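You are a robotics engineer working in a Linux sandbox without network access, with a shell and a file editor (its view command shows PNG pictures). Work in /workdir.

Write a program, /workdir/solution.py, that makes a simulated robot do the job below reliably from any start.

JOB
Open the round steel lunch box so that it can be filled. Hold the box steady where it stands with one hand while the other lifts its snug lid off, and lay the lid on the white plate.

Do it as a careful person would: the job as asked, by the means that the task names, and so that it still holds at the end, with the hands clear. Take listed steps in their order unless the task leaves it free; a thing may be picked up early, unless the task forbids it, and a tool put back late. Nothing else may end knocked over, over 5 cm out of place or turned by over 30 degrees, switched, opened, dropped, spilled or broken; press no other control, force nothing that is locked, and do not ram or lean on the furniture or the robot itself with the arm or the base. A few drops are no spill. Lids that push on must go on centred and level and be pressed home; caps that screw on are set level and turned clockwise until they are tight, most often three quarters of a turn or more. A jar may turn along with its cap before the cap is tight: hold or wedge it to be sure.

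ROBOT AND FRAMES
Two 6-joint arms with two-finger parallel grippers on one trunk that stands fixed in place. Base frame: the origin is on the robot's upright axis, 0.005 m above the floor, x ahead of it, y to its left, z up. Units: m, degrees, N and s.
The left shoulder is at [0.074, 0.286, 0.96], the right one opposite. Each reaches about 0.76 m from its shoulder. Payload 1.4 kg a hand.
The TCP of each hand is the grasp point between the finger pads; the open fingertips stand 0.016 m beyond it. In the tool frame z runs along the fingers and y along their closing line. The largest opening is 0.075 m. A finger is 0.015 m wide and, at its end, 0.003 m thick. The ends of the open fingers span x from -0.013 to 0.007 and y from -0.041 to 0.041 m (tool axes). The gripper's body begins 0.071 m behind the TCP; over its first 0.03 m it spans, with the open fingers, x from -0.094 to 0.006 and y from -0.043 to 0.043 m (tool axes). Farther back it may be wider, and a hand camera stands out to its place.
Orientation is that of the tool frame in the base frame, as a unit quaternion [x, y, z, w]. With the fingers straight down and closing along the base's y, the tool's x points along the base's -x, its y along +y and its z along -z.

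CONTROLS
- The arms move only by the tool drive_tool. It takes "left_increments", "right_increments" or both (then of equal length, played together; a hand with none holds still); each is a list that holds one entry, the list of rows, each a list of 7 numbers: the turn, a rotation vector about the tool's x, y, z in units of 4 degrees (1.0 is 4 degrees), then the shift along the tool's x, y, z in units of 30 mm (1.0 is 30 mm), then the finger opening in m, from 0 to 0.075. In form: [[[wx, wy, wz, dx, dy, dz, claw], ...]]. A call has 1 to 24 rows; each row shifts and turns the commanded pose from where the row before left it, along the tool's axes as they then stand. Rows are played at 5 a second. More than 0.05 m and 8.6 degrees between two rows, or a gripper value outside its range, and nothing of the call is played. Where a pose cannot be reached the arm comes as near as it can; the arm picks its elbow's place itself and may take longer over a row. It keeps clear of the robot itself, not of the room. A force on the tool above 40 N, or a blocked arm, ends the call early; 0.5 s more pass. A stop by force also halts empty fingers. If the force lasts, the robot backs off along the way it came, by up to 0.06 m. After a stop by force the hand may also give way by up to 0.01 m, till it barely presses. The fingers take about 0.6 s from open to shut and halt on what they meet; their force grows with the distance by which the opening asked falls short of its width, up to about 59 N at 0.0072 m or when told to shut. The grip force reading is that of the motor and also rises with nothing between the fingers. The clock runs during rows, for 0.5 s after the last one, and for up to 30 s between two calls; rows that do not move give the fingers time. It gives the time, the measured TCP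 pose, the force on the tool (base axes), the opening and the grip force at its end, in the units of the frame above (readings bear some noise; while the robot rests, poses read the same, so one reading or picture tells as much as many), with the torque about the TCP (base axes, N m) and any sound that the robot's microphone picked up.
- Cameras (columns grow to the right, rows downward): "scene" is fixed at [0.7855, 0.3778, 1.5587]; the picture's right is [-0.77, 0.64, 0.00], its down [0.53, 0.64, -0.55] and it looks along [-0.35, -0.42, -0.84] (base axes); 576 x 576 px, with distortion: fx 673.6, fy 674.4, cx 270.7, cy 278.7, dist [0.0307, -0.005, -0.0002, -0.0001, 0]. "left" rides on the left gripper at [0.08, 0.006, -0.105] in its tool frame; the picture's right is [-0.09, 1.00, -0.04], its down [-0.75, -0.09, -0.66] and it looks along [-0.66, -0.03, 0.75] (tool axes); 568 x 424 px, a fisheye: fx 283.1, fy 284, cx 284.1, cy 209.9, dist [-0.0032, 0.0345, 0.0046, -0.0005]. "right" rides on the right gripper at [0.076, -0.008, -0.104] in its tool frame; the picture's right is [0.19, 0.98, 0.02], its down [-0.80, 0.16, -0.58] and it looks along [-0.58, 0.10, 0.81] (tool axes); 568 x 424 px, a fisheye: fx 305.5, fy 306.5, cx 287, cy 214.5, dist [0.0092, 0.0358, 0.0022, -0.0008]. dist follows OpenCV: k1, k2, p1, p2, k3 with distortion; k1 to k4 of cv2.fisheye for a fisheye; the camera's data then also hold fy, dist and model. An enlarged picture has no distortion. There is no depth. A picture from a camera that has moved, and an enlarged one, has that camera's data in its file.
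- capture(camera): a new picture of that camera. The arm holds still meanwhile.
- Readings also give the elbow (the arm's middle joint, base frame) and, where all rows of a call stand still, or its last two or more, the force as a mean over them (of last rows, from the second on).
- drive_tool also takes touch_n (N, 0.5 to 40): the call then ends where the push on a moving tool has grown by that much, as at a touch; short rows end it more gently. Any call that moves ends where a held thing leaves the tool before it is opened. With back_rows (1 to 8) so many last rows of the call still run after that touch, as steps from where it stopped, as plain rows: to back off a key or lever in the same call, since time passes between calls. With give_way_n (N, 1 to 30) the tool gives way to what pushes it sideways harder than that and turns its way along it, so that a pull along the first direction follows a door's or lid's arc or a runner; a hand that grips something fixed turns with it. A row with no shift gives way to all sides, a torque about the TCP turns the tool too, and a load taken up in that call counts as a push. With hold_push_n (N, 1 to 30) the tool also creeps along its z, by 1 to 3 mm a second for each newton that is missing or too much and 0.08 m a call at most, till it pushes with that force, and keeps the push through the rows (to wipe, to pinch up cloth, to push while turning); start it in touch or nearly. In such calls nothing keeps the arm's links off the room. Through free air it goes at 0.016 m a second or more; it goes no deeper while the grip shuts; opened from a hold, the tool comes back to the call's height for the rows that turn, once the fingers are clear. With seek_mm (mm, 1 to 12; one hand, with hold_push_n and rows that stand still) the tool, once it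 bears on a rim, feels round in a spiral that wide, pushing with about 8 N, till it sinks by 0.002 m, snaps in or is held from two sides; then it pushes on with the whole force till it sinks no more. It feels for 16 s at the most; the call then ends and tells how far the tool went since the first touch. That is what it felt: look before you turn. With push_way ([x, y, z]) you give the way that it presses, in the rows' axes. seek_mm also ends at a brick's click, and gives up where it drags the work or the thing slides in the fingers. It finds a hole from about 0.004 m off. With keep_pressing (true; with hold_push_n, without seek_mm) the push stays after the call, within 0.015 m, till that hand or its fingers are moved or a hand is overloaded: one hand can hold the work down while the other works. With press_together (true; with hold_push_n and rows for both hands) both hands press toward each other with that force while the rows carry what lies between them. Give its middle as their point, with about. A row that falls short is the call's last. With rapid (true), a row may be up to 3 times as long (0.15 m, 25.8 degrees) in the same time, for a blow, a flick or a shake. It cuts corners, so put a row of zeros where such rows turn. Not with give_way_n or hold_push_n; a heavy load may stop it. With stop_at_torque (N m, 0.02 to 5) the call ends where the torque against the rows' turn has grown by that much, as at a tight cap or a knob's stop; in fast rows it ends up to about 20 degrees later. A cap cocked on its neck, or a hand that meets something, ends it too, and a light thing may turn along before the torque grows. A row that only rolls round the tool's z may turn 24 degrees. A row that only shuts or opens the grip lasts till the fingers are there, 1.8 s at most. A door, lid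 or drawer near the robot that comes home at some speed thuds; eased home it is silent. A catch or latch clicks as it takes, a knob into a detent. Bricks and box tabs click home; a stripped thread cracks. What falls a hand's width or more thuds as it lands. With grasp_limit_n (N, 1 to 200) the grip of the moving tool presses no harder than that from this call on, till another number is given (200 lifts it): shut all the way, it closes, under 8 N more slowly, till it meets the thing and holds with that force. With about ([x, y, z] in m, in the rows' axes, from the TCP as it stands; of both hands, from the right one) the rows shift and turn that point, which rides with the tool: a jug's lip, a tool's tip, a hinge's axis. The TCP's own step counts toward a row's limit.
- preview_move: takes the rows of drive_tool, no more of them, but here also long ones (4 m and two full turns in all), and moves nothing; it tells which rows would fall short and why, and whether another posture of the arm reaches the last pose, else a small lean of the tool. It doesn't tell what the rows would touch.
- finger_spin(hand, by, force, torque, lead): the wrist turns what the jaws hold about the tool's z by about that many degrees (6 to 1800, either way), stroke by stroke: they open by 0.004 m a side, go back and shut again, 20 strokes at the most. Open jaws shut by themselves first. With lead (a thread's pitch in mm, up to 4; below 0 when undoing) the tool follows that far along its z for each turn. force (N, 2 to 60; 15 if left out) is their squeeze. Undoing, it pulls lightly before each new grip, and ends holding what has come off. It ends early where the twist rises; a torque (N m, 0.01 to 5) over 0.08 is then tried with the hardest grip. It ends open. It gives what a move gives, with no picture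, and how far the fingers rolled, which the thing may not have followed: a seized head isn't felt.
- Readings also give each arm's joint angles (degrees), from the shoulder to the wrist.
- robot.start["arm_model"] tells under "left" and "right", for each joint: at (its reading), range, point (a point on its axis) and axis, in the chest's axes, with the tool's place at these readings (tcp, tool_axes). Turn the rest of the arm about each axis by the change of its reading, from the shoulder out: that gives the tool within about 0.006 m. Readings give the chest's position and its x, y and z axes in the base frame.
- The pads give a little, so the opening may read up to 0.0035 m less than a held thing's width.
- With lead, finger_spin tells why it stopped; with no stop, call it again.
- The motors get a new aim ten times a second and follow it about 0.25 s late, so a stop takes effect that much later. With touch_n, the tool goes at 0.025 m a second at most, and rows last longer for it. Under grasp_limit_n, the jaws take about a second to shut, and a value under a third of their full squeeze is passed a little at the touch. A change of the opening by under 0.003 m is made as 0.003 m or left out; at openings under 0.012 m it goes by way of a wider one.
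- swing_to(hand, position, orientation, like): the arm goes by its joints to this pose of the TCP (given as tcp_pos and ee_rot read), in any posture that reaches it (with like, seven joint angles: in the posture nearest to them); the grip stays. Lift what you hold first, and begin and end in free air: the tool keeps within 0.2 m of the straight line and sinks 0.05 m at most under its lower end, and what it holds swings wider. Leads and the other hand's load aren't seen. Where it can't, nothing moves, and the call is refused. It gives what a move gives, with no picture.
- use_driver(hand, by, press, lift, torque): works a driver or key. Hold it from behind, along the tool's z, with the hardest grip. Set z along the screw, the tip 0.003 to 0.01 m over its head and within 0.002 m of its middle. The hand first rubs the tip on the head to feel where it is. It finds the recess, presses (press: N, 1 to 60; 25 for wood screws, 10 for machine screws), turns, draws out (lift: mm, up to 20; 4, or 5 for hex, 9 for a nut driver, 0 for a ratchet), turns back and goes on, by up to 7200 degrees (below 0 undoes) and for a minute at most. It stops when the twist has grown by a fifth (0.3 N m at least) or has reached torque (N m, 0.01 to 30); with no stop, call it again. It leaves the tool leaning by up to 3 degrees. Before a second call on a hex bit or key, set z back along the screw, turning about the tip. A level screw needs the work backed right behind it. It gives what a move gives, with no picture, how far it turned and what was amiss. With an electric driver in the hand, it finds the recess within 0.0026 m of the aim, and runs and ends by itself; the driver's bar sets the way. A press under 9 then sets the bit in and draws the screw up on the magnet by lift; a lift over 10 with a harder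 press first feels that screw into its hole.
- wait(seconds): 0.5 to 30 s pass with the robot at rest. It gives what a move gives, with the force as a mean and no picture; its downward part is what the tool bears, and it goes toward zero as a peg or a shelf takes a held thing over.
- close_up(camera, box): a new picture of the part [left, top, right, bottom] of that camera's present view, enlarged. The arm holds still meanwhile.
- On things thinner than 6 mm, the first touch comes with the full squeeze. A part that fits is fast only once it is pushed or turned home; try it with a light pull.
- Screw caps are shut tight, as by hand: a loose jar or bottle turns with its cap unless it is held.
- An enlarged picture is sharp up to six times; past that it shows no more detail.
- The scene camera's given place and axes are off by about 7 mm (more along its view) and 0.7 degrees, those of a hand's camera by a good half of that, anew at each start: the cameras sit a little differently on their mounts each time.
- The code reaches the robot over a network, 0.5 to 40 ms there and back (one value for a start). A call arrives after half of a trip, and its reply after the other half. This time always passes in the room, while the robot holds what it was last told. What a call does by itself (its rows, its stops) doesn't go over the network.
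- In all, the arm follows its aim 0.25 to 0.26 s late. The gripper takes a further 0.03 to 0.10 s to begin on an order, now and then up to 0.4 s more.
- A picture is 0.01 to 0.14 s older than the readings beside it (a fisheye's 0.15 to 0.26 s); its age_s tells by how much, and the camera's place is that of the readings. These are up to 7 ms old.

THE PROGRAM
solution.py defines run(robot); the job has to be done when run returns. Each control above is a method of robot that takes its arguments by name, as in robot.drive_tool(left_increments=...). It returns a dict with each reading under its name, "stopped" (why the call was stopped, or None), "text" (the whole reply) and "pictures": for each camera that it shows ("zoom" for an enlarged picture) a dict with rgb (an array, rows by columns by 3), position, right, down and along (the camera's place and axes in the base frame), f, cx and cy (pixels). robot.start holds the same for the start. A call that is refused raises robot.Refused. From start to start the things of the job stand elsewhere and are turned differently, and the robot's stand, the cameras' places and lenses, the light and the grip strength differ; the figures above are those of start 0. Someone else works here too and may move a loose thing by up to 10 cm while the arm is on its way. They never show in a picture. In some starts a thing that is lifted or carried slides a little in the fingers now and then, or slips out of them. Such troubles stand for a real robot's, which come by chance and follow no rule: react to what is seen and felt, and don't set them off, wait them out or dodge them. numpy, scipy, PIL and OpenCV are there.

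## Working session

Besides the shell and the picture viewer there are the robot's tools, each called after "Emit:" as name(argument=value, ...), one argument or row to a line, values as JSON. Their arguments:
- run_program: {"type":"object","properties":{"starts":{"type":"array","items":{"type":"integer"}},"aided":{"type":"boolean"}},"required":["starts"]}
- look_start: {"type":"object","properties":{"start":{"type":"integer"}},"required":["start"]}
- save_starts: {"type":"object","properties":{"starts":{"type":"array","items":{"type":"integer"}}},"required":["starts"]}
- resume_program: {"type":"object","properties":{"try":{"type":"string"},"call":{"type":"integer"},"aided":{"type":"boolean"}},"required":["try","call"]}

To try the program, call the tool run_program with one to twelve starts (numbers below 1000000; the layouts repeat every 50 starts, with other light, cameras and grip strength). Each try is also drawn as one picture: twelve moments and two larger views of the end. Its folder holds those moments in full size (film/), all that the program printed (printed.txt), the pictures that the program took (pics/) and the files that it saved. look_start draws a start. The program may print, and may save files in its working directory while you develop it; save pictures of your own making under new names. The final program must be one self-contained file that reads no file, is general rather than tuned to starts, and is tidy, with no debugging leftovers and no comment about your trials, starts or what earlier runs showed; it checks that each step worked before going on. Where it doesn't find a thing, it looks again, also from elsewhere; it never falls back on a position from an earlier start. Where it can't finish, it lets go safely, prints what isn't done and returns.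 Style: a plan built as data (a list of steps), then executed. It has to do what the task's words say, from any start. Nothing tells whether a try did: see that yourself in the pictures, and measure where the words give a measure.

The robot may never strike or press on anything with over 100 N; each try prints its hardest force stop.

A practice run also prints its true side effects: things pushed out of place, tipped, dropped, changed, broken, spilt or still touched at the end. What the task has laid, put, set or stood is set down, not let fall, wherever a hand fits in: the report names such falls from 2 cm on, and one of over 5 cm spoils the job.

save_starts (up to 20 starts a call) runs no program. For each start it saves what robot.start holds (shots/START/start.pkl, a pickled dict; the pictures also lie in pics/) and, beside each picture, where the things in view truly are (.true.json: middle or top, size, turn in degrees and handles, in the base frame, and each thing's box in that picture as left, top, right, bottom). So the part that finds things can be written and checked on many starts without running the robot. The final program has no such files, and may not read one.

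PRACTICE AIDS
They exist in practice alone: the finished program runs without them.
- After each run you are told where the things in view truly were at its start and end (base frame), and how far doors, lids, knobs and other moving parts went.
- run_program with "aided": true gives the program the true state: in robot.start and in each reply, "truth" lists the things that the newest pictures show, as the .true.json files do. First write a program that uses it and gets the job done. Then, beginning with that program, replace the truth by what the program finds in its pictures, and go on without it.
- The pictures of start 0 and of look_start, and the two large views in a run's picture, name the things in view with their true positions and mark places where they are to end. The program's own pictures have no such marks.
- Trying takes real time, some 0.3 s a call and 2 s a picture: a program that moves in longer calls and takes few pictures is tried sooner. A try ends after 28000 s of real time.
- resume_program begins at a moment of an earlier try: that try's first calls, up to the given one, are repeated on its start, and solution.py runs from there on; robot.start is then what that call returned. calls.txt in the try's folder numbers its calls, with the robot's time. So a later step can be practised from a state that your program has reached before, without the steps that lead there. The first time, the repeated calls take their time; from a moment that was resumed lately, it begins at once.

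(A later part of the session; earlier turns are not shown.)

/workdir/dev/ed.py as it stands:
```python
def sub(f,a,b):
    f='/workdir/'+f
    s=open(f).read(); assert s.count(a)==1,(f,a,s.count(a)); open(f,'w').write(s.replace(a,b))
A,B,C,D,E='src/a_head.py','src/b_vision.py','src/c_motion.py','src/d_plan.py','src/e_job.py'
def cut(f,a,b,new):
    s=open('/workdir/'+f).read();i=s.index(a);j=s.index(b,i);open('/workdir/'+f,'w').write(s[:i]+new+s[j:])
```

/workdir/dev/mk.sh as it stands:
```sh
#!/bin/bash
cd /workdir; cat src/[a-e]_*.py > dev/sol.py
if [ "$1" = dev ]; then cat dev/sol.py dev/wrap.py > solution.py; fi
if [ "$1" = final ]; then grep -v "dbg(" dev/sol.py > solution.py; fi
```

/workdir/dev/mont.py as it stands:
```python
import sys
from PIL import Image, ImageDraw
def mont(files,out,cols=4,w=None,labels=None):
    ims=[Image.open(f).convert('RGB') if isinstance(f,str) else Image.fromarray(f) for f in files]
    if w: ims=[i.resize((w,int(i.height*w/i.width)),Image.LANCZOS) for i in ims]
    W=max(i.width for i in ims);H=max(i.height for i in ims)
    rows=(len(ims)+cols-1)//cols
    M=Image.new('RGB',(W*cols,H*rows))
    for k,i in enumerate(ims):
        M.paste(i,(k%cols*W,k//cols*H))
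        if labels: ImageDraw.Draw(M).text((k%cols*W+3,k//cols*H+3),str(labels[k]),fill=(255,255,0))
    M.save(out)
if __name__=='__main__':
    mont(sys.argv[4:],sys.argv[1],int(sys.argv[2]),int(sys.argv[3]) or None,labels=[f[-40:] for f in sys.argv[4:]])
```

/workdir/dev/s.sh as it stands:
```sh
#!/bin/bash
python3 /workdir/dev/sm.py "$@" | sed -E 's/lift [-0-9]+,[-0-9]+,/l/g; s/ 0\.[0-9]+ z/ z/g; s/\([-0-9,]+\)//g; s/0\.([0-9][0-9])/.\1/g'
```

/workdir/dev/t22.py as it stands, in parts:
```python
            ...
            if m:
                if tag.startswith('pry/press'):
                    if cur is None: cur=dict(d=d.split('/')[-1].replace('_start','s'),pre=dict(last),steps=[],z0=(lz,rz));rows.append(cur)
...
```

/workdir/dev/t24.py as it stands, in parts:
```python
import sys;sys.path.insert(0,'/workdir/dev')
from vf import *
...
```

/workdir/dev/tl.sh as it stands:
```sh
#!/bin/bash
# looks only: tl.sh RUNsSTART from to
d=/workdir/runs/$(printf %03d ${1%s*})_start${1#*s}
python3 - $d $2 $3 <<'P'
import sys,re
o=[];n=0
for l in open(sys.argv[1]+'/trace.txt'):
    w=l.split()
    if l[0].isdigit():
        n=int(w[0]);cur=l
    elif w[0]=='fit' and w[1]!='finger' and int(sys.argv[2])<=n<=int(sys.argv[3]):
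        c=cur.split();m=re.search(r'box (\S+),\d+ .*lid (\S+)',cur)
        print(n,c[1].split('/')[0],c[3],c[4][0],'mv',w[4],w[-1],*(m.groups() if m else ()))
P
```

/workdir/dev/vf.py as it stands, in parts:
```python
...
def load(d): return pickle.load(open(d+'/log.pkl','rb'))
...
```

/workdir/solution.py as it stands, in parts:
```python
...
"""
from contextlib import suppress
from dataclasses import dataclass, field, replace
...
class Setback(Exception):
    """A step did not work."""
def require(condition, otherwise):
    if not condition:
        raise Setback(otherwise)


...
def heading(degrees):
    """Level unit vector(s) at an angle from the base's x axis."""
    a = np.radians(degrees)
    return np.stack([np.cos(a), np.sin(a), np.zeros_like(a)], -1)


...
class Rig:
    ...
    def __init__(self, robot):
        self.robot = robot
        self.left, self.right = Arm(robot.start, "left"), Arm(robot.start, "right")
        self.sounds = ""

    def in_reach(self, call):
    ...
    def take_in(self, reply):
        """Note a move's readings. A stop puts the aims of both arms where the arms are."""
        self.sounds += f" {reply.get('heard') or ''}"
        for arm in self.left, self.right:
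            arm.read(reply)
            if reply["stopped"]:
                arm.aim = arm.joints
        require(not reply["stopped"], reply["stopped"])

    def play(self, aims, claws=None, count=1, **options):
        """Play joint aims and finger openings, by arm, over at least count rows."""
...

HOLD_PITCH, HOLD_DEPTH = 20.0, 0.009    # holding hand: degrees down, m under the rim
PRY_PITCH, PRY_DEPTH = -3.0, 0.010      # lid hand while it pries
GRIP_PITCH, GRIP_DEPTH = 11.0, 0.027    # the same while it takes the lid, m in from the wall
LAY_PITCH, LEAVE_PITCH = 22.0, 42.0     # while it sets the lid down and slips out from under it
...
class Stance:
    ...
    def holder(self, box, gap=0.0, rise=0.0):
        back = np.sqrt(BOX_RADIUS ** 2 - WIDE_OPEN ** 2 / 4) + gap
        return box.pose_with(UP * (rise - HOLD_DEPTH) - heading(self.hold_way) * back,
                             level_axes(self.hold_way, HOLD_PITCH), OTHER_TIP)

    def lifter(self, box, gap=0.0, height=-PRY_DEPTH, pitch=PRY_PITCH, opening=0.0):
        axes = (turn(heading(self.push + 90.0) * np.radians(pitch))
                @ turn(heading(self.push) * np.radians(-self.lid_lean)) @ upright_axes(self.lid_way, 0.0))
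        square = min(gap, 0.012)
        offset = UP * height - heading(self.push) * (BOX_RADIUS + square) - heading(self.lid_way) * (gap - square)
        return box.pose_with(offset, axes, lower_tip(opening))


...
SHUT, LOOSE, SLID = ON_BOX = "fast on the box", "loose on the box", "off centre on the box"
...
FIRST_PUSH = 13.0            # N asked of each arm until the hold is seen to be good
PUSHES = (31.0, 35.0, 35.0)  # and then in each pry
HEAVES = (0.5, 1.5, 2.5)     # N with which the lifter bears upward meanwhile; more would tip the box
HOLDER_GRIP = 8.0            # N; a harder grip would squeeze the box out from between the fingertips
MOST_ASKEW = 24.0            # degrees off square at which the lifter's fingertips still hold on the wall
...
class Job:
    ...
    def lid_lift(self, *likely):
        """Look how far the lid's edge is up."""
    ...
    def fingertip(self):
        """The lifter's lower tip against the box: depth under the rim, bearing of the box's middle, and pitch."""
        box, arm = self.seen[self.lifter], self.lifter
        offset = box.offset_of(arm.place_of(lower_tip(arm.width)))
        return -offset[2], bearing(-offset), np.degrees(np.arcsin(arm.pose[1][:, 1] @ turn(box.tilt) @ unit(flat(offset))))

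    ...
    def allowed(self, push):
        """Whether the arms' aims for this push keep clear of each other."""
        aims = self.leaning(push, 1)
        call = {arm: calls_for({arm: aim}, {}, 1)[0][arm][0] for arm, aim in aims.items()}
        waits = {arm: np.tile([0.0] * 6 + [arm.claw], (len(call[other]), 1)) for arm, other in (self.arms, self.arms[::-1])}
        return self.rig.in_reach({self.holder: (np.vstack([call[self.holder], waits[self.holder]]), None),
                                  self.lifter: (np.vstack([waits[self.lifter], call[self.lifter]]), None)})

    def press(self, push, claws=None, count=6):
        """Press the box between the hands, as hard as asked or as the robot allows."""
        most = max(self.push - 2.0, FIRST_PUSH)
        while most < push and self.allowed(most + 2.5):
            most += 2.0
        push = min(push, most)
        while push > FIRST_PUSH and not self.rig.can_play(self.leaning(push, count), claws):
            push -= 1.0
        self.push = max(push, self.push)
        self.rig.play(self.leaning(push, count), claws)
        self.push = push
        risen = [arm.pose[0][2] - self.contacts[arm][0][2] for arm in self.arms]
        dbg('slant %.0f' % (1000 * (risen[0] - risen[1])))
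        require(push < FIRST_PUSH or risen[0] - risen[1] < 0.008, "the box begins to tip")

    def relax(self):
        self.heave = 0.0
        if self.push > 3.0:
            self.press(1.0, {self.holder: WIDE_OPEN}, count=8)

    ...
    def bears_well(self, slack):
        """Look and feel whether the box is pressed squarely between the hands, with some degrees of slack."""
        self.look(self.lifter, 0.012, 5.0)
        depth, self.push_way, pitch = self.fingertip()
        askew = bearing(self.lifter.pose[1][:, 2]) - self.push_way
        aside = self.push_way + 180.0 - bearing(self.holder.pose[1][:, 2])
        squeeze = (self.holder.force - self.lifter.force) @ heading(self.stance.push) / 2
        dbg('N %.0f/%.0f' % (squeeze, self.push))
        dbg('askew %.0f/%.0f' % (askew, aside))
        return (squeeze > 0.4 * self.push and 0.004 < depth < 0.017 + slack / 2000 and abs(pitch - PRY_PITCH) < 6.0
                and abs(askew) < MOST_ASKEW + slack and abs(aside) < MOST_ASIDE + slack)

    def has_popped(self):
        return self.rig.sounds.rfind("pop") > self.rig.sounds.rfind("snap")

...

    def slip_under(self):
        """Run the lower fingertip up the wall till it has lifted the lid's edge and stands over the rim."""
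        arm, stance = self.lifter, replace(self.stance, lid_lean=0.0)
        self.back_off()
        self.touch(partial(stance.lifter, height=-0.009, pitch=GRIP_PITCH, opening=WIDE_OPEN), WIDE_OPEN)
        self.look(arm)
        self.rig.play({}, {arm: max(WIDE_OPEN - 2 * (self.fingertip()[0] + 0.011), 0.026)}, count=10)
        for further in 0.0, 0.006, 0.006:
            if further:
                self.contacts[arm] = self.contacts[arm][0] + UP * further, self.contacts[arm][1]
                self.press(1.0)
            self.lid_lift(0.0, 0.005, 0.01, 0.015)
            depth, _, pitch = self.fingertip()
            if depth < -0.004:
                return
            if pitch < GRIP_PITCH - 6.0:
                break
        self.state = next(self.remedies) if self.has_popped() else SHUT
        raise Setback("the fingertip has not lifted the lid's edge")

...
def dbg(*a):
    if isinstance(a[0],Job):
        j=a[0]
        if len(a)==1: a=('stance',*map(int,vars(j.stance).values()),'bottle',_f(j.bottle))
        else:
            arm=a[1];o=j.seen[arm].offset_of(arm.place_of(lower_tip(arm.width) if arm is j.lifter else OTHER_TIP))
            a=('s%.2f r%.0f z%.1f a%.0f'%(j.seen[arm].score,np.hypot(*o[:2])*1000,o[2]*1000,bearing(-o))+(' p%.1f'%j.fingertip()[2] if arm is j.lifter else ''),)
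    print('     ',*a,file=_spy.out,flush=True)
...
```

```bash
cd /workdir && grep -c "" /dev/null; grep -H "blocked" runs/*/printed.txt | cut -c6-130 | grep -v "Could not"; for r in $(grep -l "something outside" runs/0[12]*/printed.txt); do d=$(dirname $r); echo $d; grep -B2 "something outside" $d/trace.txt | cut -c1-150; grep -n "^PUSH" $d/solution.py; done 2>&1 | tail -30
```

```text
0
024_start11/printed.txt:  [stop] 18 pry/press stopped in row 2 (left hand): the arm was blocked (arm near the other arm); the
024_start11/printed.txt:  [stop] 19 pry/press stopped in row 5 (left hand): the arm was blocked (arm near the other arm); the
025_start11/printed.txt:  [stop] 19 press stopped in row 1 (left hand): the arm was blocked (hand on something outside); the 
025_start11/printed.txt:  [stop] 21 press stopped in row 3 (left hand): the arm was blocked (hand on something outside); the 
033_start11/printed.txt:  [stop] 232 pry/press stopped in row 10 (left hand): the arm was blocked (arm near the other arm); t
049_start206/printed.txt:  [stop] 55 pry/press stopped in row 10 (left hand): the arm was blocked (hand on something outside)
runs/025_start11
17 press t22 L 692,3,845 F 4,16,-4 w0.0 g39 | R 697,-85,838 F 6,-18,-3 w74.9 g0 
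18 press t23 L 693,2,846 F 9,19,-5 w0.0 g39 | R 697,-84,838 F 10,-20,-0 w75.2 g0 
19 press t23 L 701,13,843 F -1,2,0 w0.0 g40 | R 702,-94,833 F -7,-2,2 w74.9 g0 stopped in row 1 (left hand): the arm was blocked (hand on something ou
20 press t25 L 695,3,850 F 9,16,-6 w0.0 g39 | R 697,-86,835 F -8,-19,0 w75.2 g1 
21 press t26 L 703,14,846 F -5,3,1 w0.0 g39 | R 701,-93,830 F -12,-3,1 w74.9 g0 stopped in row 3 (left hand): the arm was blocked (hand on something o
```

```bash
cd /workdir && grep -E "^#(4[0-9]|5[0-9]) " runs/049_start206/texts.txt | cut -c1-260; sed -n 38,57p runs/049_start206/calls.txt | tr '\n' ';'; python3 - <<'E'
import pickle,numpy as np
np.set_printoptions(precision=1,suppress=True,linewidth=150)
for n,name,q0,aims,q1,_ in pickle.load(open('/workdir/runs/049_start206/j.pkl','rb')):
    if 44<n<58: print(n,name,q0,aims[-1],q1)
E
```

```text
#44 left hand would fall short: row 4 (row 4: the arm would meet the other arm; short by 0.016 m and 2.0 degrees; another posture of the arm reaches the last pose)
#55 heard: pop
#55 stops so far: 1
#55 stopped in row 10 (left hand): the arm was blocked (hand on something outside); the commanded pose is now the measured one
#57 stops so far: 1
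#59 stops so far: 1
38 29.7 s preview_move;39 29.8 s preview_move;40 29.8 s preview_move;41 29.8 s preview_move;42 29.8 s preview_move;43 29.9 s preview_move;44 29.9 s preview_move;45 29.9 s preview_move;46 29.9 s preview_move;47 31.7 s drive_tool;48 31.7 s preview_move;49 33.0 s drive_tool;50 33.0 s close_up;51 34.4 s preview_move;52 34.4 s preview_move;53 34.4 s preview_move;54 34.5 s preview_move;55 37.0 s drive_tool;56 37.0 s preview_move;57 39.2 s drive_tool;47 left [ 10.4  87.3  54.5 -58.7  29.8  99.7] [ 22.1  86.6  55.  -58.7  26.7  99. ] [ 11.1  87.1  55.  -59.2  29.5  99.5]
47 right [  8.7  62.6  61.1  21.   24.6 -53.6] [ 19.1  62.6  59.8  18.2  14.4 -53.8] [  9.1  62.7  60.4  21.9  24.3 -54. ]
57 left [ 10.4  86.1  56.3 -59.1  31.4  99.3] [ 10.6  85.2  56.  -58.4  29.2  99.7] [ 10.2  86.   56.  -58.   29.7  99.6]
57 right [  8.6  62.8  60.   24.5  27.5 -54.9] [  8.3  62.6  61.3  20.9  24.  -53.7] [  8.   62.8  61.3  21.1  23.7 -53.3]
```

```bash
cd /workdir && python3 - <<'E'
import sys;sys.path.insert(0,'/workdir/dev')
from ed import *
sub(E,"        while most < push and self.allowed(most + 2.5):","        while most < push and self.allowed(max(most + 2.5, 1.25 * most - 2.5)):")
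E
bash dev/mk.sh dev; python3 -c "
import solution" && echo ok
```

```text
ok
```

Emit:
run_program(
  starts=[300,301,302,303,304,305,306,307,308,309,310,311],
)

```text
start 300: the program ran to its end; ended at 96 s after 125 calls; force stops 0; side effects: none; picture: runs/050_start300/film.png
truly, at the start (base frame, m): steel lunch box middle [0.6, -0.083, 0.79], turned -58.0 degrees; snack plate middle [0.572, 0.115, 0.749], turned -5.0 degrees; lunch box lid middle [0.6, -0.083, 0.848], turned -58.0 degrees
truly, at the end (base frame, m): steel lunch box middle [0.602, -0.082, 0.79], turned -59.0 degrees; snack plate middle [0.572, 0.115, 0.749], turned -5.0 degrees; lunch box lid middle [0.575, 0.116, 0.751], turned -26.0 degrees
Done: the box is open and its lid lies on the plate.

start 301: the program ran to its end; ended at 104 s after 132 calls; force stops 0; side effects: none; picture: runs/050_start301/film.png
truly, at the start (base frame, m): steel lunch box middle [0.646, -0.147, 0.794], turned 0.0 degrees; snack plate middle [0.557, 0.131, 0.753], turned -5.0 degrees; lunch box lid middle [0.646, -0.147, 0.852], turned 0.0 degrees
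truly, at the end (base frame, m): steel lunch box middle [0.648, -0.148, 0.794], turned -1.0 degrees; snack plate middle [0.557, 0.131, 0.753], turned -5.0 degrees; lunch box lid middle [0.559, 0.132, 0.755], turned 15.0 degrees
Done: the box is open and its lid lies on the plate.

start 302: the program ran to its end; ended at 102 s after 126 calls; force stops 0; side effects: none; picture: runs/050_start302/film.png
truly, at the start (base frame, m): steel lunch box middle [0.672, 0.019, 0.786], turned -105.0 degrees; snack plate middle [0.542, 0.228, 0.746], turned 4.0 degrees; lunch box lid middle [0.672, 0.019, 0.844], turned -105.0 degrees
truly, at the end (base frame, m): steel lunch box middle [0.671, 0.017, 0.786], turned -107.0 degrees; snack plate middle [0.542, 0.228, 0.746], turned 4.0 degrees; lunch box lid middle [0.551, 0.233, 0.747], turned -83.0 degrees
Done: the box is open and its lid lies on the plate.

start 303: the program ran to its end; ended at 140 s after 189 calls; force stops 0; side effects: none; picture: runs/050_start303/film.png
truly, at the start (base frame, m): steel lunch box middle [0.62, -0.035, 0.791], turned -35.0 degrees; snack plate middle [0.53, 0.22, 0.75], turned -2.0 degrees; lunch box lid middle [0.62, -0.035, 0.849], turned -35.0 degrees
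truly, at the end (base frame, m): steel lunch box middle [0.623, -0.035, 0.791], turned -34.0 degrees; snack plate middle [0.53, 0.22, 0.75], turned -2.0 degrees; lunch box lid middle [0.533, 0.221, 0.752], turned -6.0 degrees
Could not hold the box fast: the left camera does not show the box where it was
Done: the box is open and its lid lies on the plate.

start 304: the program ran to its end; ended at 94 s after 120 calls; force stops 0; side effects: none; picture: runs/050_start304/film.png
truly, at the start (base frame, m): steel lunch box middle [0.634, -0.073, 0.802], turned 73.0 degrees; snack plate middle [0.559, 0.134, 0.762], turned -5.0 degrees; lunch box lid middle [0.634, -0.073, 0.861], turned 73.0 degrees
truly, at the end (base frame, m): steel lunch box middle [0.635, -0.071, 0.802], turned 74.0 degrees; snack plate middle [0.559, 0.134, 0.762], turned -5.0 degrees; lunch box lid middle [0.558, 0.131, 0.764], turned 99.0 degrees
Done: the box is open and its lid lies on the plate.

start 305: the program ran to its end; ended at 304 s after 385 calls; force stops 0; side effects: none; picture: runs/050_start305/film.png
truly, at the start (base frame, m): steel lunch box middle [0.705, -0.054, 0.805], turned 76.0 degrees; snack plate middle [0.565, 0.212, 0.764], turned 2.0 degrees
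truly, at the end (base frame, m): steel lunch box middle [0.71, -0.036, 0.805], turned 62.0 degrees; snack plate middle [0.565, 0.212, 0.764], turned 2.0 degrees; lunch box lid middle [0.563, 0.211, 0.766], turned 79.0 degrees
  [stop] 56 pry/press stopped in row 9 (left hand): the arm was blocked (hand on something outside); the command
Could not pry the lid loose: stopped in row 9 (left hand): the arm was blocked (hand on something outside); the commanded pose is now the measured one
Could not hold the box fast: it does not stand squarely between the hands
Could not get a finger under the lid: the fingertip has not lifted the lid's edge
Done: the box is open and its lid lies on the plate.

start 306: the program ran to its end; ended at 98 s after 124 calls; force stops 0; side effects: none; picture: runs/050_start306/film.png
truly, at the start (base frame, m): steel lunch box middle [0.61, -0.032, 0.797], turned -88.0 degrees; snack plate middle [0.562, 0.249, 0.756], turned 2.0 degrees; lunch box lid middle [0.61, -0.032, 0.855], turned -88.0 degrees
truly, at the end (base frame, m): steel lunch box middle [0.608, -0.031, 0.797], turned -90.0 degrees; snack plate middle [0.562, 0.249, 0.756], turned 2.0 degrees; lunch box lid middle [0.562, 0.246, 0.758], turned -51.0 degrees
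Done: the box is open and its lid lies on the plate.

start 307: the program ran to its end; ended at 93 s after 127 calls; force stops 0; side effects: none; picture: runs/050_start307/film.png
truly, at the start (base frame, m): steel lunch box middle [0.533, 0.046, 0.804], turned 81.0 degrees; snack plate middle [0.491, 0.249, 0.763], turned 5.0 degrees; lunch box lid middle [0.533, 0.046, 0.862], turned 81.0 degrees
truly, at the end (base frame, m): steel lunch box middle [0.531, 0.046, 0.804], turned 77.0 degrees; snack plate middle [0.491, 0.249, 0.763], turned 5.0 degrees; lunch box lid middle [0.49, 0.249, 0.765], turned 104.0 degrees
Done: the box is open and its lid lies on the plate.

start 308: the program ran to its end; ended at 88 s after 115 calls; force stops 0; side effects: none; picture: runs/050_start308/film.png
truly, at the start (base frame, m): steel lunch box middle [0.53, -0.096, 0.79], turned -163.0 degrees; snack plate middle [0.51, 0.142, 0.749], turned -4.0 degrees; lunch box lid middle [0.53, -0.096, 0.848], turned -163.0 degrees; nozzle cap middle [0.696, -0.027, 0.927], turned -55.0 degrees
truly, at the end (base frame, m): steel lunch box middle [0.532, -0.1, 0.79], turned -154.0 degrees; snack plate middle [0.51, 0.142, 0.749], turned -4.0 degrees; lunch box lid middle [0.509, 0.141, 0.751], turned -125.0 degrees; nozzle cap middle [0.696, -0.027, 0.927], turned -55.0 degrees
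Done: the box is open and its lid lies on the plate.

start 309: the program ran to its end; ended at 91 s after 115 calls; force stops 0; side effects: none; picture: runs/050_start309/film.png
truly, at the start (base frame, m): steel lunch box middle [0.665, 0.055, 0.803], turned 179.0 degrees; snack plate middle [0.555, 0.229, 0.762], turned 2.0 degrees; lunch box lid middle [0.665, 0.055, 0.861], turned 179.0 degrees
truly, at the end (base frame, m): steel lunch box middle [0.664, 0.057, 0.803], turned 180.0 degrees; snack plate middle [0.555, 0.229, 0.762], turned 2.0 degrees; lunch box lid middle [0.554, 0.228, 0.764], turned -155.0 degrees
Done: the box is open and its lid lies on the plate.

start 310: the program ran to its end; ended at 92 s after 124 calls; force stops 0; side effects: none; picture: runs/050_start310/film.png
truly, at the start (base frame, m): steel lunch box middle [0.548, -0.039, 0.792], turned -60.0 degrees; snack plate middle [0.579, 0.159, 0.751], turned -6.0 degrees; lunch box lid middle [0.548, -0.039, 0.85], turned -60.0 degrees
truly, at the end (base frame, m): steel lunch box middle [0.55, -0.04, 0.792], turned -61.0 degrees; snack plate middle [0.579, 0.159, 0.751], turned -6.0 degrees; lunch box lid middle [0.579, 0.159, 0.753], turned -17.0 degrees
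Done: the box is open and its lid lies on the plate.

start 311: the program ran to its end; ended at 95 s after 113 calls; force stops 0; side effects: none; picture: runs/050_start311/film.png
truly, at the start (base frame, m): steel lunch box middle [0.717, -0.053, 0.799], turned 0.0 degrees; snack plate middle [0.614, 0.139, 0.759], turned -4.0 degrees; lunch box lid middle [0.717, -0.053, 0.858], turned 0.0 degrees
truly, at the end (base frame, m): steel lunch box middle [0.716, -0.053, 0.799], turned -4.0 degrees; snack plate middle [0.614, 0.139, 0.759], turned -4.0 degrees; lunch box lid middle [0.614, 0.137, 0.761], turned 12.0 degrees
Done: the box is open and its lid lies on the plate.
```

```bash
cd /workdir && bash dev/s.sh 50
```

```text
300: -88/-74/0/84 H-11.4 N10/13 K12/8 H-11.7 N23/29 K12/7 H-11.4 N22/29 K12/7 N23/29 l6 z-11.7 | S r56 z-9.5 l14 z11.8 L.47 P.73 L.58 P.52 L.40 onpl.00/.40 min .37
301: -78/-60/0/74 H-14.6 N15/13 K17/25 H-14.3 N19/27 K17/25 N17/27 l7 z-14.7 | S r57 z-11.3 l14 z10.6 L.48 P.67 L.60 P.47 L.39 onpl.00/.39 min 0.4
302: -80/-62/0/72 H-14.1 N9/13 K16/31 H-14.2 N21/27 K18/29 N23/29 l8 z-14.6 | S r55 z-7.4 l14 z10.6 L.46 P.50 L.49 P.29 L.37 onpl.00/.37 min .44
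303: -84/-70/0/84 H-15.8 N11/13 K9/16 -82/-68/0/82 H-10.0 N12/13 K15/14 H-10.0 N25/29 K15/13 H-10.3 N25/29 K15/13 N22/27 l6 z-10.6 | S r55 z-8.2 l11 z10.4 L.45 P.56 L.54 P.47 L.37 onpl.00/.37 min .41
304: -80/-66/0/80 H-12.4 N10/13 K17/16 H-12.5 N25/27 K18/15 N19/25 l8 z-12.6 | S r55 z-11.3 l12 z10.7 L.49 P.74 L.52 P.47 L.41 onpl.00/.41 min .42
305: -72/-54/0/70 H-9.0 N8/13 K22/35 H-9.2 N23/23 K22/34 N14/23 l-0 z-14.4 -74/-56/0/70 H-12.2 N9/13 K21/34 H-11.4 N16/23 K28/28 -74/-56/0/70 H-11.4 N8/13 K19/35 H-11.0 N17/23 K19/35 N18/23 l1 z-16.4 | S r57 z-6.0 l4 z0.7 l1 z1.0 l2 z0.9 -74/-56/0/70 H-12.4 N9/13 K17/37 H-12.6 N19/23 K18/36 H-12.3 N21/23 K17/36 N17/25 l-0 z-17.8 N17/23 l-0 z-22.4 | S r56 z-7.6 l11 z10.9 L.41 P.72 L.57 P.59 L.43 onpl.00/.43 min .28
306: -86/-72/0/84 H-9.1 N12/13 K20/5 H-9.0 N21/27 K20/4 N22/27 l4 z-9.7 | S r58 z-6.8 l10 z9.8 L.47 P.72 L.58 P.60 L.51 onpl.00/.51 min .44
307: -84/-70/8/94 H-10.5 N10/13 K19/-3 H-10.4 N25/31 K19/-4 H-10.7 N27/31 K19/-4 N25/31 l4 z-12.5 | S r55 z-9.4 l10 z11.4 L.48 P.71 L.56 P.42 L.41 onpl.00/.41 min .45
308: -96/-82/0/80 H-9.2 N10/13 K9/9 H-9.1 N25/31 K8/9 N25/31 l5 z-9.9 | S r55 z-10.6 l11 z9.5 L.46 P.74 L.50 P.66 L.42 onpl.00/.42 min .43
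309: -82/-64/0/74 H-12.1 N9/13 K19/23 H-12.3 N21/25 K19/22 N22/25 l6 z-12.8 | S r56 z-9.5 l10 z9.1 L.39 P.71 L.47 P.54 L.37 onpl.00/.37 min .45
310: -90/-76/0/86 H-10.8 N10/13 K12/4 H-10.9 N26/31 K12/2 H-10.8 N24/31 K12/2 N24/31 l6 z-10.5 | S r54 z-8.0 l9 z11.9 L.52 P.70 L.55 P.54 L.33 onpl.00/.33 min .43
311: -68/-50/0/66 H-10.1 N12/13 K21/43 H-10.4 N19/23 K21/42 N16/23 l7 z-9.5 | S r59 z-8.9 l12 z11.2 L.44 P.69 L.46 P.47 L.47 onpl.00/.47 min .38
```

```bash
cd /workdir && bash dev/tl.sh 50s303 10 70 | awk '{printf "%s; ", $0}'; echo; grep -E "heard|^#5[0-6] " runs/050_start305/texts.txt | cut -c1-200; python3 dev/t22.py 50 | tail -n +8; python3 dev/vf.py 4 400 50s303:bears_well#0,bears_well#1 50s305:pry#0,bears_well#2,bears_well#3,pry#1,slip_under#0,slip_under#1,slip_under#2,slip_under#3,pry#2,pry#3
```

```text
12 hover 7 l mv 3,-3,-2 0.43; 18 stand_off 11 r mv 0,0,0 0.64; 19 stand_off 12 l mv -4,-2,-1 0.50; 24 home_in 13 r mv 1,-3,-0 0.48; 35 home_in 14 l mv 1,-0,-1 0.55; 40 bears_well 15 l mv -2,-5,2 0.54; 55 bears_well 16 l mv 3,2,3 0.30; 
#53 left hand would fall short: row 2 (row 2: the arm would meet the other arm; short by 0.032 m and 3.0 degrees; no clear posture reaches the last pose from here)
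#56 stops so far: 1
#56 stopped in row 9 (left hand): the arm was blocked (hand on something outside); the commanded pose is now the measured one
#201 heard: pop
#206 heard: snap
#323 heard: pop
050s305 -9.2 -3.4 23 22/34 | dz3 rz0 w12.0 z-14.4 p-2.7 | dz-2 rz-5 w17.0 zNone pNone
050s305 -12.3 -2.4 21 17/36 | dz5 rz0 w15.4 z-17.8 p-3.2 | POP dz5 rz4 w20.2 z-22.4 p-2.1
```

View /workdir/dev/m1.png

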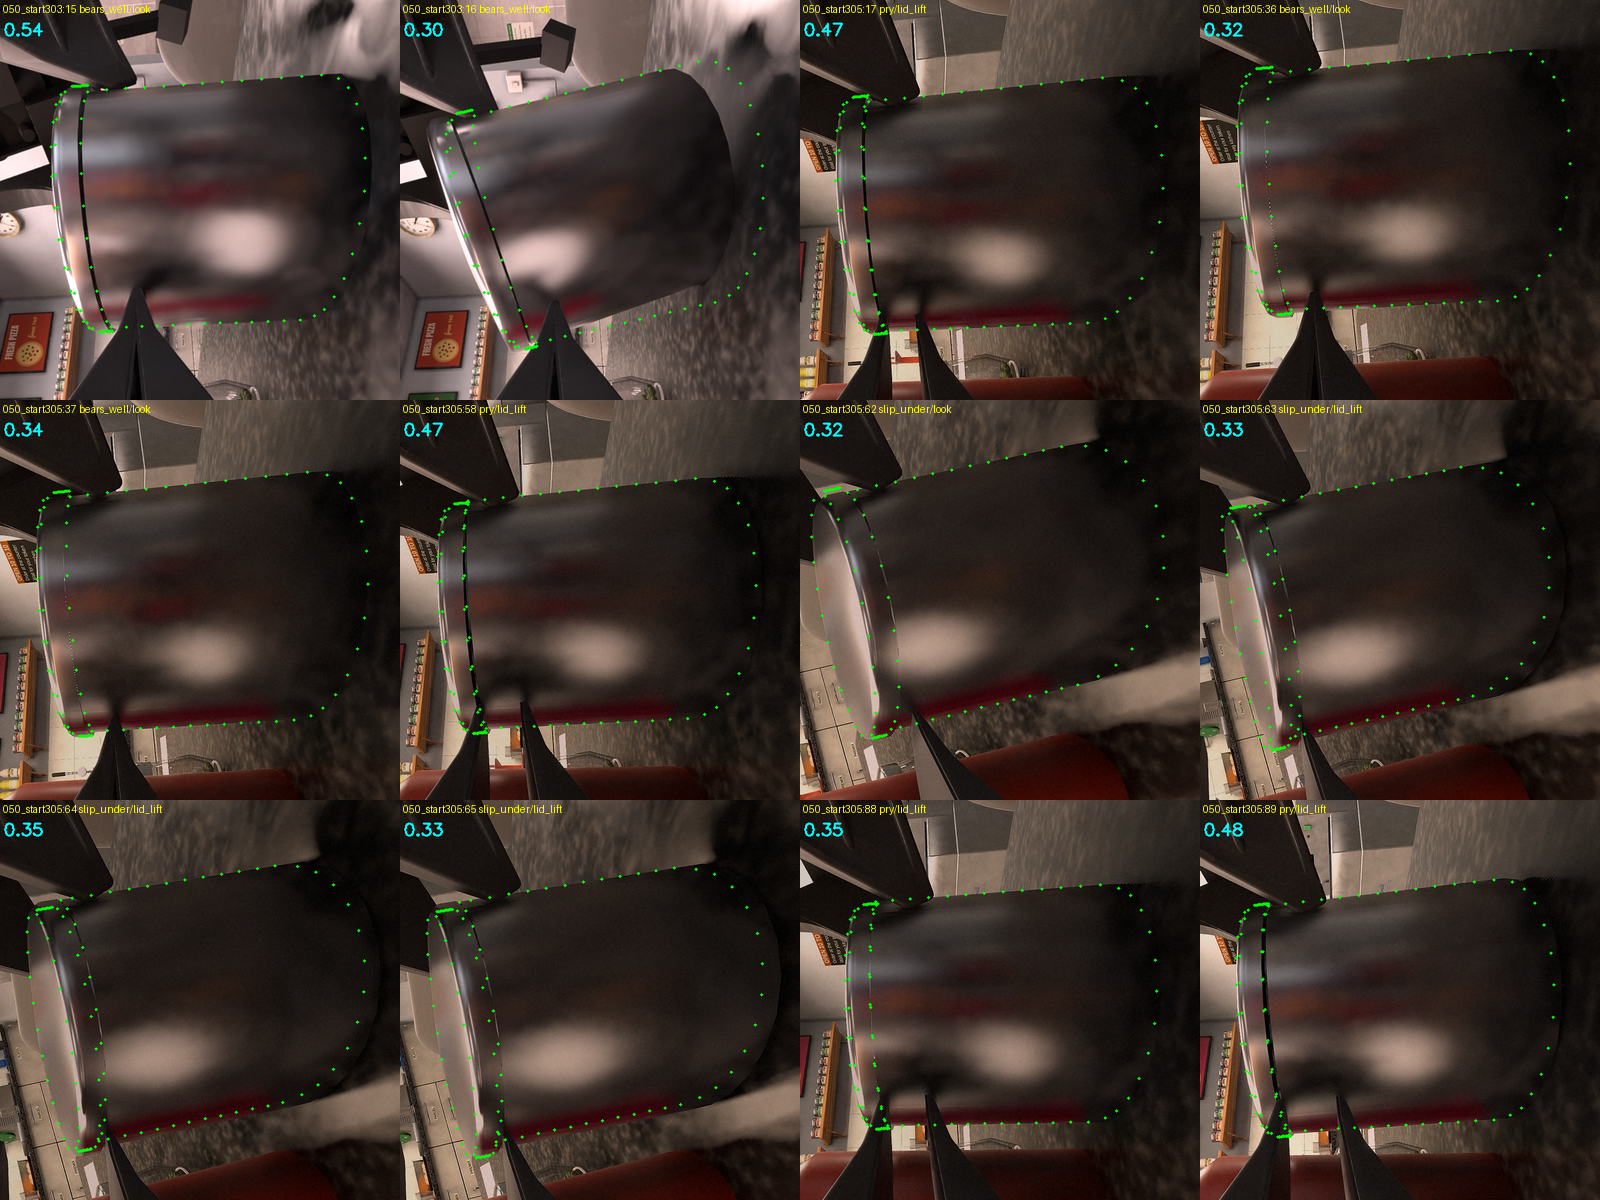

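```bash
cd /workdir && python3 - <<'E'
import sys;sys.path.insert(0,'/workdir/dev')
from ed import *
sub(E,"""        while most < push and self.allowed(max(most + 2.5, 1.25 * most - 2.5)):
            most += 2.0
""","""        while most < push and self.allowed(1.065 * (most + 1.0)):
            most += 1.0
""")
sub(E,"most = max(self.push - 2.0, FIRST_PUSH)","most = max(self.push - 4.0, FIRST_PUSH)")
cut(E,'PUSHES = (31.0','HOLDER_GRIP','''PUSHES = (30.0, 34.0, 34.0)  # and then in each pry
HEAVES = (0.5, 1.5, 2.5)     # N with which the lifter bears upward meanwhile; more would tip the box
''')
cut(E,'    def has_popped(self):','    def slip_under','''    def spread(self, opening, push, heave):
        """Open the lifter's jaws while its lower fingertip keeps its place on the wall."""
        arm = self.lifter
        position, axes = self.contacts[arm]
        self.contacts[arm] = position - 0.56 * (opening - arm.claw) * axes[:, 1], axes
        self.heave = heave
        self.press(push, {arm: opening}, count=10)
        dbg('N %.0f/%.0f' % ((self.holder.force - self.lifter.force) @ heading(self.stance.push) / 2, self.push))

    def pry(self):
        """Lift the lid's edge out of its seat with the upper fingertip, and let it down again, loose."""
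        self.least_score = 0.26
        opening = self.fingertip()[0] + PRY_LIFT
        for push, heave in zip(PUSHES, HEAVES):
            self.spread(opening, push, heave)
            lift = self.lid_lift(0.0, 0.005, 0.01)
            opening += PRY_LIFT
            if lift > 0.003 or self.rig.lid_sound == "pop":
                break
            require(self.fingertip()[2] > PRY_PITCH - 3.0, "the box begins to tip")
        else:
            raise Setback("the lid has not come up")
        if lift < 0.003:
            self.spread(opening, self.push, 0.0)
        self.relax()
        self.rig.play({}, {self.lifter: 0.0}, count=4)
        require(self.rig.lid_sound != "snap", "the lid has snapped on again")
        self.state = LOOSE

''')
sub(E,"if self.has_popped() else SHUT",'if self.rig.lid_sound == "pop" else SHUT')
sub(E,"0.004 < depth < 0.017 + slack / 2000","0.004 < depth < 0.015 + slack / 2000")
sub(C,'''        self.sounds = ""
''','''        self.lid_sound = None  # the last one heard: "pop" as it comes loose, "snap" as it goes on
''')
sub(C,'''        self.sounds += f" {reply.get('heard') or ''}"
''','''        self.lid_sound = [self.lid_sound, *re.findall("pop|snap", str(reply.get("heard")))][-1]
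''')
sub(A,'from contextlib','import re\nfrom contextlib')
sub(D,'20.0, 0.009 ','20.0, 0.010 ')
sub(D,'''-3.0, 0.010      # lid hand while it pries
''','''-3.0, 0.009      # lid hand while it pries
PRY_LIFT = 0.004                        # by which each pry spreads the jaws further
''')
E
bash dev/mk.sh dev; python3 -c "
import solution" && echo ok; sed -i "s/if tag.startswith('pry\/press')/if tag.startswith(('pry\/press','spread\/press'))/" dev/t22.py; grep -n "pry" dev/sm.py
```

```text
ok
```

```bash
cd /workdir && python3 - <<'E'
import sys;sys.path.insert(0,'/workdir/dev')
from ed import *
sub(E,'''        require(self.rig.lid_sound != "snap", "the lid has snapped on again")
''','''        if self.rig.lid_sound == "snap":
            self.rig.lid_sound = None
            raise Setback("the lid has snapped on again")
''')
E
bash dev/mk.sh dev; python3 -c "
import solution" && echo ok
```

```text
ok
```

Emit:
run_program(
  starts=[312,313,314,315,316,317,318,319,320,321,322,355],
)

```text
start 312: the program ran to its end; ended at 98 s after 137 calls; force stops 0; side effects: none; picture: runs/051_start312/film.png
truly, at the start (base frame, m): steel lunch box middle [0.566, -0.014, 0.79], turned -98.0 degrees; snack plate middle [0.559, 0.218, 0.749], turned 0.0 degrees; lunch box lid middle [0.566, -0.014, 0.848], turned -98.0 degrees
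truly, at the end (base frame, m): steel lunch box middle [0.567, -0.015, 0.79], turned -98.0 degrees; snack plate middle [0.559, 0.218, 0.749], turned 0.0 degrees; lunch box lid middle [0.558, 0.217, 0.751], turned -63.0 degrees
Done: the box is open and its lid lies on the plate.

start 313: the program ran to its end; ended at 98 s after 132 calls; force stops 0; side effects: none; picture: runs/051_start313/film.png
truly, at the start (base frame, m): steel lunch box middle [0.622, -0.061, 0.8], turned -135.0 degrees; snack plate middle [0.528, 0.182, 0.76], turned 3.0 degrees; lunch box lid middle [0.622, -0.061, 0.859], turned -135.0 degrees
truly, at the end (base frame, m): steel lunch box middle [0.622, -0.062, 0.8], turned -134.0 degrees; snack plate middle [0.528, 0.182, 0.76], turned 3.0 degrees; lunch box lid middle [0.525, 0.178, 0.762], turned -100.0 degrees
Done: the box is open and its lid lies on the plate.

start 314: the program ran to its end; ended at 135 s after 181 calls; force stops 0; side effects: none; picture: runs/051_start314/film.png
truly, at the start (base frame, m): steel lunch box middle [0.58, -0.152, 0.804], turned 103.0 degrees; snack plate middle [0.563, 0.105, 0.763], turned -7.0 degrees; lunch box lid middle [0.58, -0.152, 0.862], turned 103.0 degrees
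truly, at the end (base frame, m): steel lunch box middle [0.579, -0.152, 0.804], turned 106.0 degrees; snack plate middle [0.563, 0.105, 0.763], turned -7.0 degrees; lunch box lid middle [0.561, 0.106, 0.765], turned 141.0 degrees
Could not set the left fingertips under the lid's edge: the box begins to tip
Done: the box is open and its lid lies on the plate.

start 315: the program ran to its end; ended at 100 s after 137 calls; force stops 0; side effects: none; picture: runs/051_start315/film.png
truly, at the start (base frame, m): steel lunch box middle [0.61, -0.019, 0.788], turned -18.0 degrees; snack plate middle [0.558, 0.171, 0.747], turned 1.0 degrees; lunch box lid middle [0.61, -0.019, 0.846], turned -18.0 degrees
truly, at the end (base frame, m): steel lunch box middle [0.609, -0.023, 0.788], turned -22.0 degrees; snack plate middle [0.558, 0.171, 0.747], turned 1.0 degrees; lunch box lid middle [0.556, 0.167, 0.749], turned 18.0 degrees
Done: the box is open and its lid lies on the plate.

start 316: the program ran to its end; ended at 88 s after 121 calls; force stops 0; side effects: none; picture: runs/051_start316/film.png
truly, at the start (base frame, m): steel lunch box middle [0.507, 0.003, 0.803], turned 13.0 degrees; snack plate middle [0.491, 0.203, 0.763], turned 3.0 degrees; lunch box lid middle [0.507, 0.003, 0.861], turned 13.0 degrees
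truly, at the end (base frame, m): steel lunch box middle [0.509, 0.001, 0.803], turned 13.0 degrees; snack plate middle [0.491, 0.203, 0.763], turned 3.0 degrees; lunch box lid middle [0.488, 0.202, 0.764], turned 38.0 degrees
Done: the box is open and its lid lies on the plate.

start 317: the program ran to its end; ended at 102 s after 149 calls; force stops 0; side effects: none; picture: runs/051_start317/film.png
truly, at the start (base frame, m): steel lunch box middle [0.601, 0.026, 0.792], turned 17.0 degrees; snack plate middle [0.506, 0.243, 0.752], turned 0.0 degrees; lunch box lid middle [0.601, 0.026, 0.851], turned 17.0 degrees
truly, at the end (base frame, m): steel lunch box middle [0.602, 0.022, 0.792], turned 14.0 degrees; snack plate middle [0.506, 0.243, 0.752], turned 0.0 degrees; lunch box lid middle [0.511, 0.24, 0.754], turned 48.0 degrees
Done: the box is open and its lid lies on the plate.

start 318: the program ran to its end; ended at 99 s after 143 calls; force stops 0; side effects: none; picture: runs/051_start318/film.png
truly, at the start (base frame, m): steel lunch box middle [0.613, 0.069, 0.803], turned -3.0 degrees; snack plate middle [0.499, 0.242, 0.762], turned 2.0 degrees; lunch box lid middle [0.613, 0.069, 0.861], turned -3.0 degrees; nozzle cap middle [0.713, 0.116, 0.94], turned -52.0 degrees
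truly, at the end (base frame, m): steel lunch box middle [0.612, 0.065, 0.803], turned -2.0 degrees; snack plate middle [0.499, 0.242, 0.762], turned 2.0 degrees; lunch box lid middle [0.496, 0.239, 0.764], turned 24.0 degrees; nozzle cap middle [0.713, 0.116, 0.94], turned -52.0 degrees
Done: the box is open and its lid lies on the plate.

start 319: the program ran to its end; ended at 120 s after 158 calls; force stops 0; side effects: none; picture: runs/051_start319/film.png
truly, at the start (base frame, m): steel lunch box middle [0.656, -0.114, 0.795], turned 134.0 degrees; snack plate middle [0.575, 0.103, 0.754], turned -6.0 degrees; lunch box lid middle [0.656, -0.114, 0.853], turned 134.0 degrees
truly, at the end (base frame, m): steel lunch box middle [0.657, -0.109, 0.795], turned 132.0 degrees; snack plate middle [0.575, 0.103, 0.754], turned -6.0 degrees; lunch box lid middle [0.574, 0.1, 0.756], turned 161.0 degrees
Done: the box is open and its lid lies on the plate.

start 320: the program ran to its end; ended at 101 s after 134 calls; force stops 0; side effects: none; picture: runs/051_start320/film.png
truly, at the start (base frame, m): steel lunch box middle [0.675, 0.049, 0.794], turned 174.0 degrees; snack plate middle [0.548, 0.28, 0.754], turned 7.0 degrees; lunch box lid middle [0.675, 0.049, 0.852], turned 174.0 degrees
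truly, at the end (base frame, m): steel lunch box middle [0.674, 0.047, 0.794], turned 176.0 degrees; snack plate middle [0.548, 0.28, 0.754], turned 7.0 degrees; lunch box lid middle [0.542, 0.277, 0.755], turned -154.0 degrees
Done: the box is open and its lid lies on the plate.

start 321: the program ran to its end; ended at 96 s after 136 calls; force stops 0; side effects: none; picture: runs/051_start321/film.png
truly, at the start (base frame, m): steel lunch box middle [0.576, -0.021, 0.789], turned 79.0 degrees; snack plate middle [0.585, 0.207, 0.748], turned -1.0 degrees; lunch box lid middle [0.576, -0.021, 0.847], turned 79.0 degrees
truly, at the end (base frame, m): steel lunch box middle [0.573, -0.021, 0.789], turned 72.0 degrees; snack plate middle [0.585, 0.207, 0.748], turned -1.0 degrees; lunch box lid middle [0.588, 0.207, 0.75], turned 113.0 degrees
Done: the box is open and its lid lies on the plate.

start 322: the program ran to its end; ended at 109 s after 149 calls; force stops 0; side effects: none; picture: runs/051_start322/film.png
truly, at the start (base frame, m): steel lunch box middle [0.688, -0.039, 0.791], turned 80.0 degrees; snack plate middle [0.506, 0.218, 0.75], turned 4.0 degrees; nozzle cap middle [0.726, 0.071, 0.928], turned -60.0 degrees; lunch box lid middle [0.688, -0.039, 0.849], turned 80.0 degrees
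truly, at the end (base frame, m): steel lunch box middle [0.692, -0.036, 0.791], turned 94.0 degrees; snack plate middle [0.506, 0.218, 0.75], turned 4.0 degrees; lunch box lid middle [0.506, 0.219, 0.752], turned 105.0 degrees; nozzle cap middle [0.726, 0.071, 0.928], turned -59.0 degrees
Done: the box is open and its lid lies on the plate.

start 355: the program ran to its end; ended at 450 s after 512 calls; force stops 0; side effects: tiffin was pushed out of place; picture: runs/051_start355/film.png
truly, at the start (base frame, m): steel lunch box middle [0.705, -0.054, 0.805], turned 76.0 degrees; snack plate middle [0.565, 0.212, 0.764], turned 2.0 degrees; lunch box lid middle [0.705, -0.054, 0.863], turned 76.0 degrees
truly, at the end (base frame, m): steel lunch box middle [0.766, -0.041, 0.805], turned 128.0 degrees; snack plate middle [0.565, 0.212, 0.764], turned 2.0 degrees
  [stop] 65 hold stopped in row 1 (right hand): the held thing left the tool; the commanded pose is now the
Could not hold the box fast: stopped in row 1 (right hand): the held thing left the tool; the commanded pose is now the measured one
  [stop] 145 hold stopped in row 1 (right hand): the held thing left the tool; the commanded pose is now the
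Could not hold the box fast: stopped in row 1 (right hand): the held thing left the tool; the commanded pose is now the measured one
Could not find the box and the plate: the right hand is not where it was sent
Could not set the left fingertips under the lid's edge: the left hand does not get to its place by the box
Could not set the left fingertips under the lid's edge: the left camera does not show the box where it was
Could not set the left fingertips under the lid's edge: the left hand does not get to its place by the box
Could not set the left fingertips under the lid's edge: the left hand does not get to its place by the box
Could not set the left fingertips under the lid's edge: the left hand does not get to its place by the box
Not done: the lid has not been seen lying on the plate. It was last taken to be fast on the box.
```

```bash
cd /workdir && bash dev/s.sh 51
```

```text
312: -88/-74/0/88 H-9.0 N11/13 K16/2 H-8.1 N26/30 K15/1 H-8.2 N26/30 K15/1 N25/30 l7 z-8.6 | S r56 z-7.5 l12 z12.3 L.43 P.74 L.52 P.51 L.44 onpl.00/.44 min .41
313: -86/-72/0/84 H-13.3 N10/13 K11/12 H-13.4 N22/30 K9/12 N22/30 l4 z-15.8 | S r56 z-6.6 l10 z10.0 L.46 P.73 L.51 P.52 L.34 onpl.00/.34 min .45
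314: -90/-76/0/84 -90/-76/0/84 H-8.7 N12/13 K13/4 H-8.3 N22/30 K13/3 H-8.6 N20/30 K13/3 N23/30 l5 z-9.4 | S r55 z-7.4 l12 z12.0 L.49 P.70 L.55 P.48 L.42 onpl.00/.42 min .36
315: -88/-74/0/86 H-8.0 N10/13 K17/3 H-7.8 N25/30 K17/2 N22/29 l6 z-8.7 | S r55 z-9.5 l15 z15.6 L.50 P.71 L.52 P.27 L.39 onpl.00/.39 min .39
316: -90/-76/8/90 H-10.2 N10/13 K10/-0 H-10.4 N26/30 K11/-1 N25/30 l5 z-11.5 | S r56 z-7.8 l12 z12.6 L.45 P.57 L.51 P.45 L.37 onpl.00/.37 min .44
317: -86/-72/0/84 H-9.5 N11/13 K17/9 H-10.1 N25/30 K17/8 H-10.1 N26/30 K17/8 N26/30 l8 z-9.5 | S r57 z-7.0 l11 z7.6 L.42 P.72 L.54 P.56 L.36 onpl.00/.36 min .41
318: -82/-68/0/84 H-9.0 N11/13 K17/11 H-8.9 N26/30 K17/10 H-9.2 N25/30 K18/10 N24/30 l5 z-10.6 | S r58 z-9.1 l5 z11.8 L.47 P.75 L.50 P.56 L.42 onpl.00/.42 min .45
319: -78/-60/0/76 H-7.6 N10/13 K24/19 H-11.2 N10/13 K21/23 H-11.1 N24/28 K23/21 H-11.1 N25/27 K23/21 N21/27 l3 z-12.9 | S r56 z-6.9 l13 z12.2 L.45 P.60 L.44 P.50 L.40 onpl.00/.40 min .44
320: -80/-62/0/72 H-9.6 N10/13 K22/26 H-9.6 N19/23 K21/26 N18/23 l3 z-13.4 N18/23 | S r57 z-7.6 l5 z12.5 L.40 P.71 L.47 P.47 L.31 onpl.00/.31 min 0.5
321: -88/-74/0/88 H-11.4 N11/13 K13/3 H-11.3 N24/30 K19/-3 H-11.3 N23/30 K20/-4 N24/30 l7 z-11.5 | S r55 z-8.1 l10 z9.9 GRIP10.8 GRIP10.8 L.45 P.51 L.56 P.46 L.44 onpl.00/.44 min .45
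322: -74/-56/0/72 H-13.1 N10/13 K6/45 H-13.4 N19/24 K3/47 N19/24 l2 z-17.1 N19/24 l2 z-21.0 N21/26 l8 z-22.0 | S r55 z-9.3 l10 z10.6 L.37 P.74 L.59 P.57 L.43 onpl.00/.43 min .37
355: -72/-54/0/70 H-9.2 N13/13 K18/38 -74/-56/0/70 H-9.4 N10/13 K19/37 -62/-44/8/56 H-13.4 N6/13 K16/64 -62/-44/16/54 H-15.5 N10/13 K17/65 H-7.9 N9/13 K23/60 -62/-44/8/54 -62/-44/16/54 -62/-44/8/54 H-13.4 N13/13 K20/64 min .33
```

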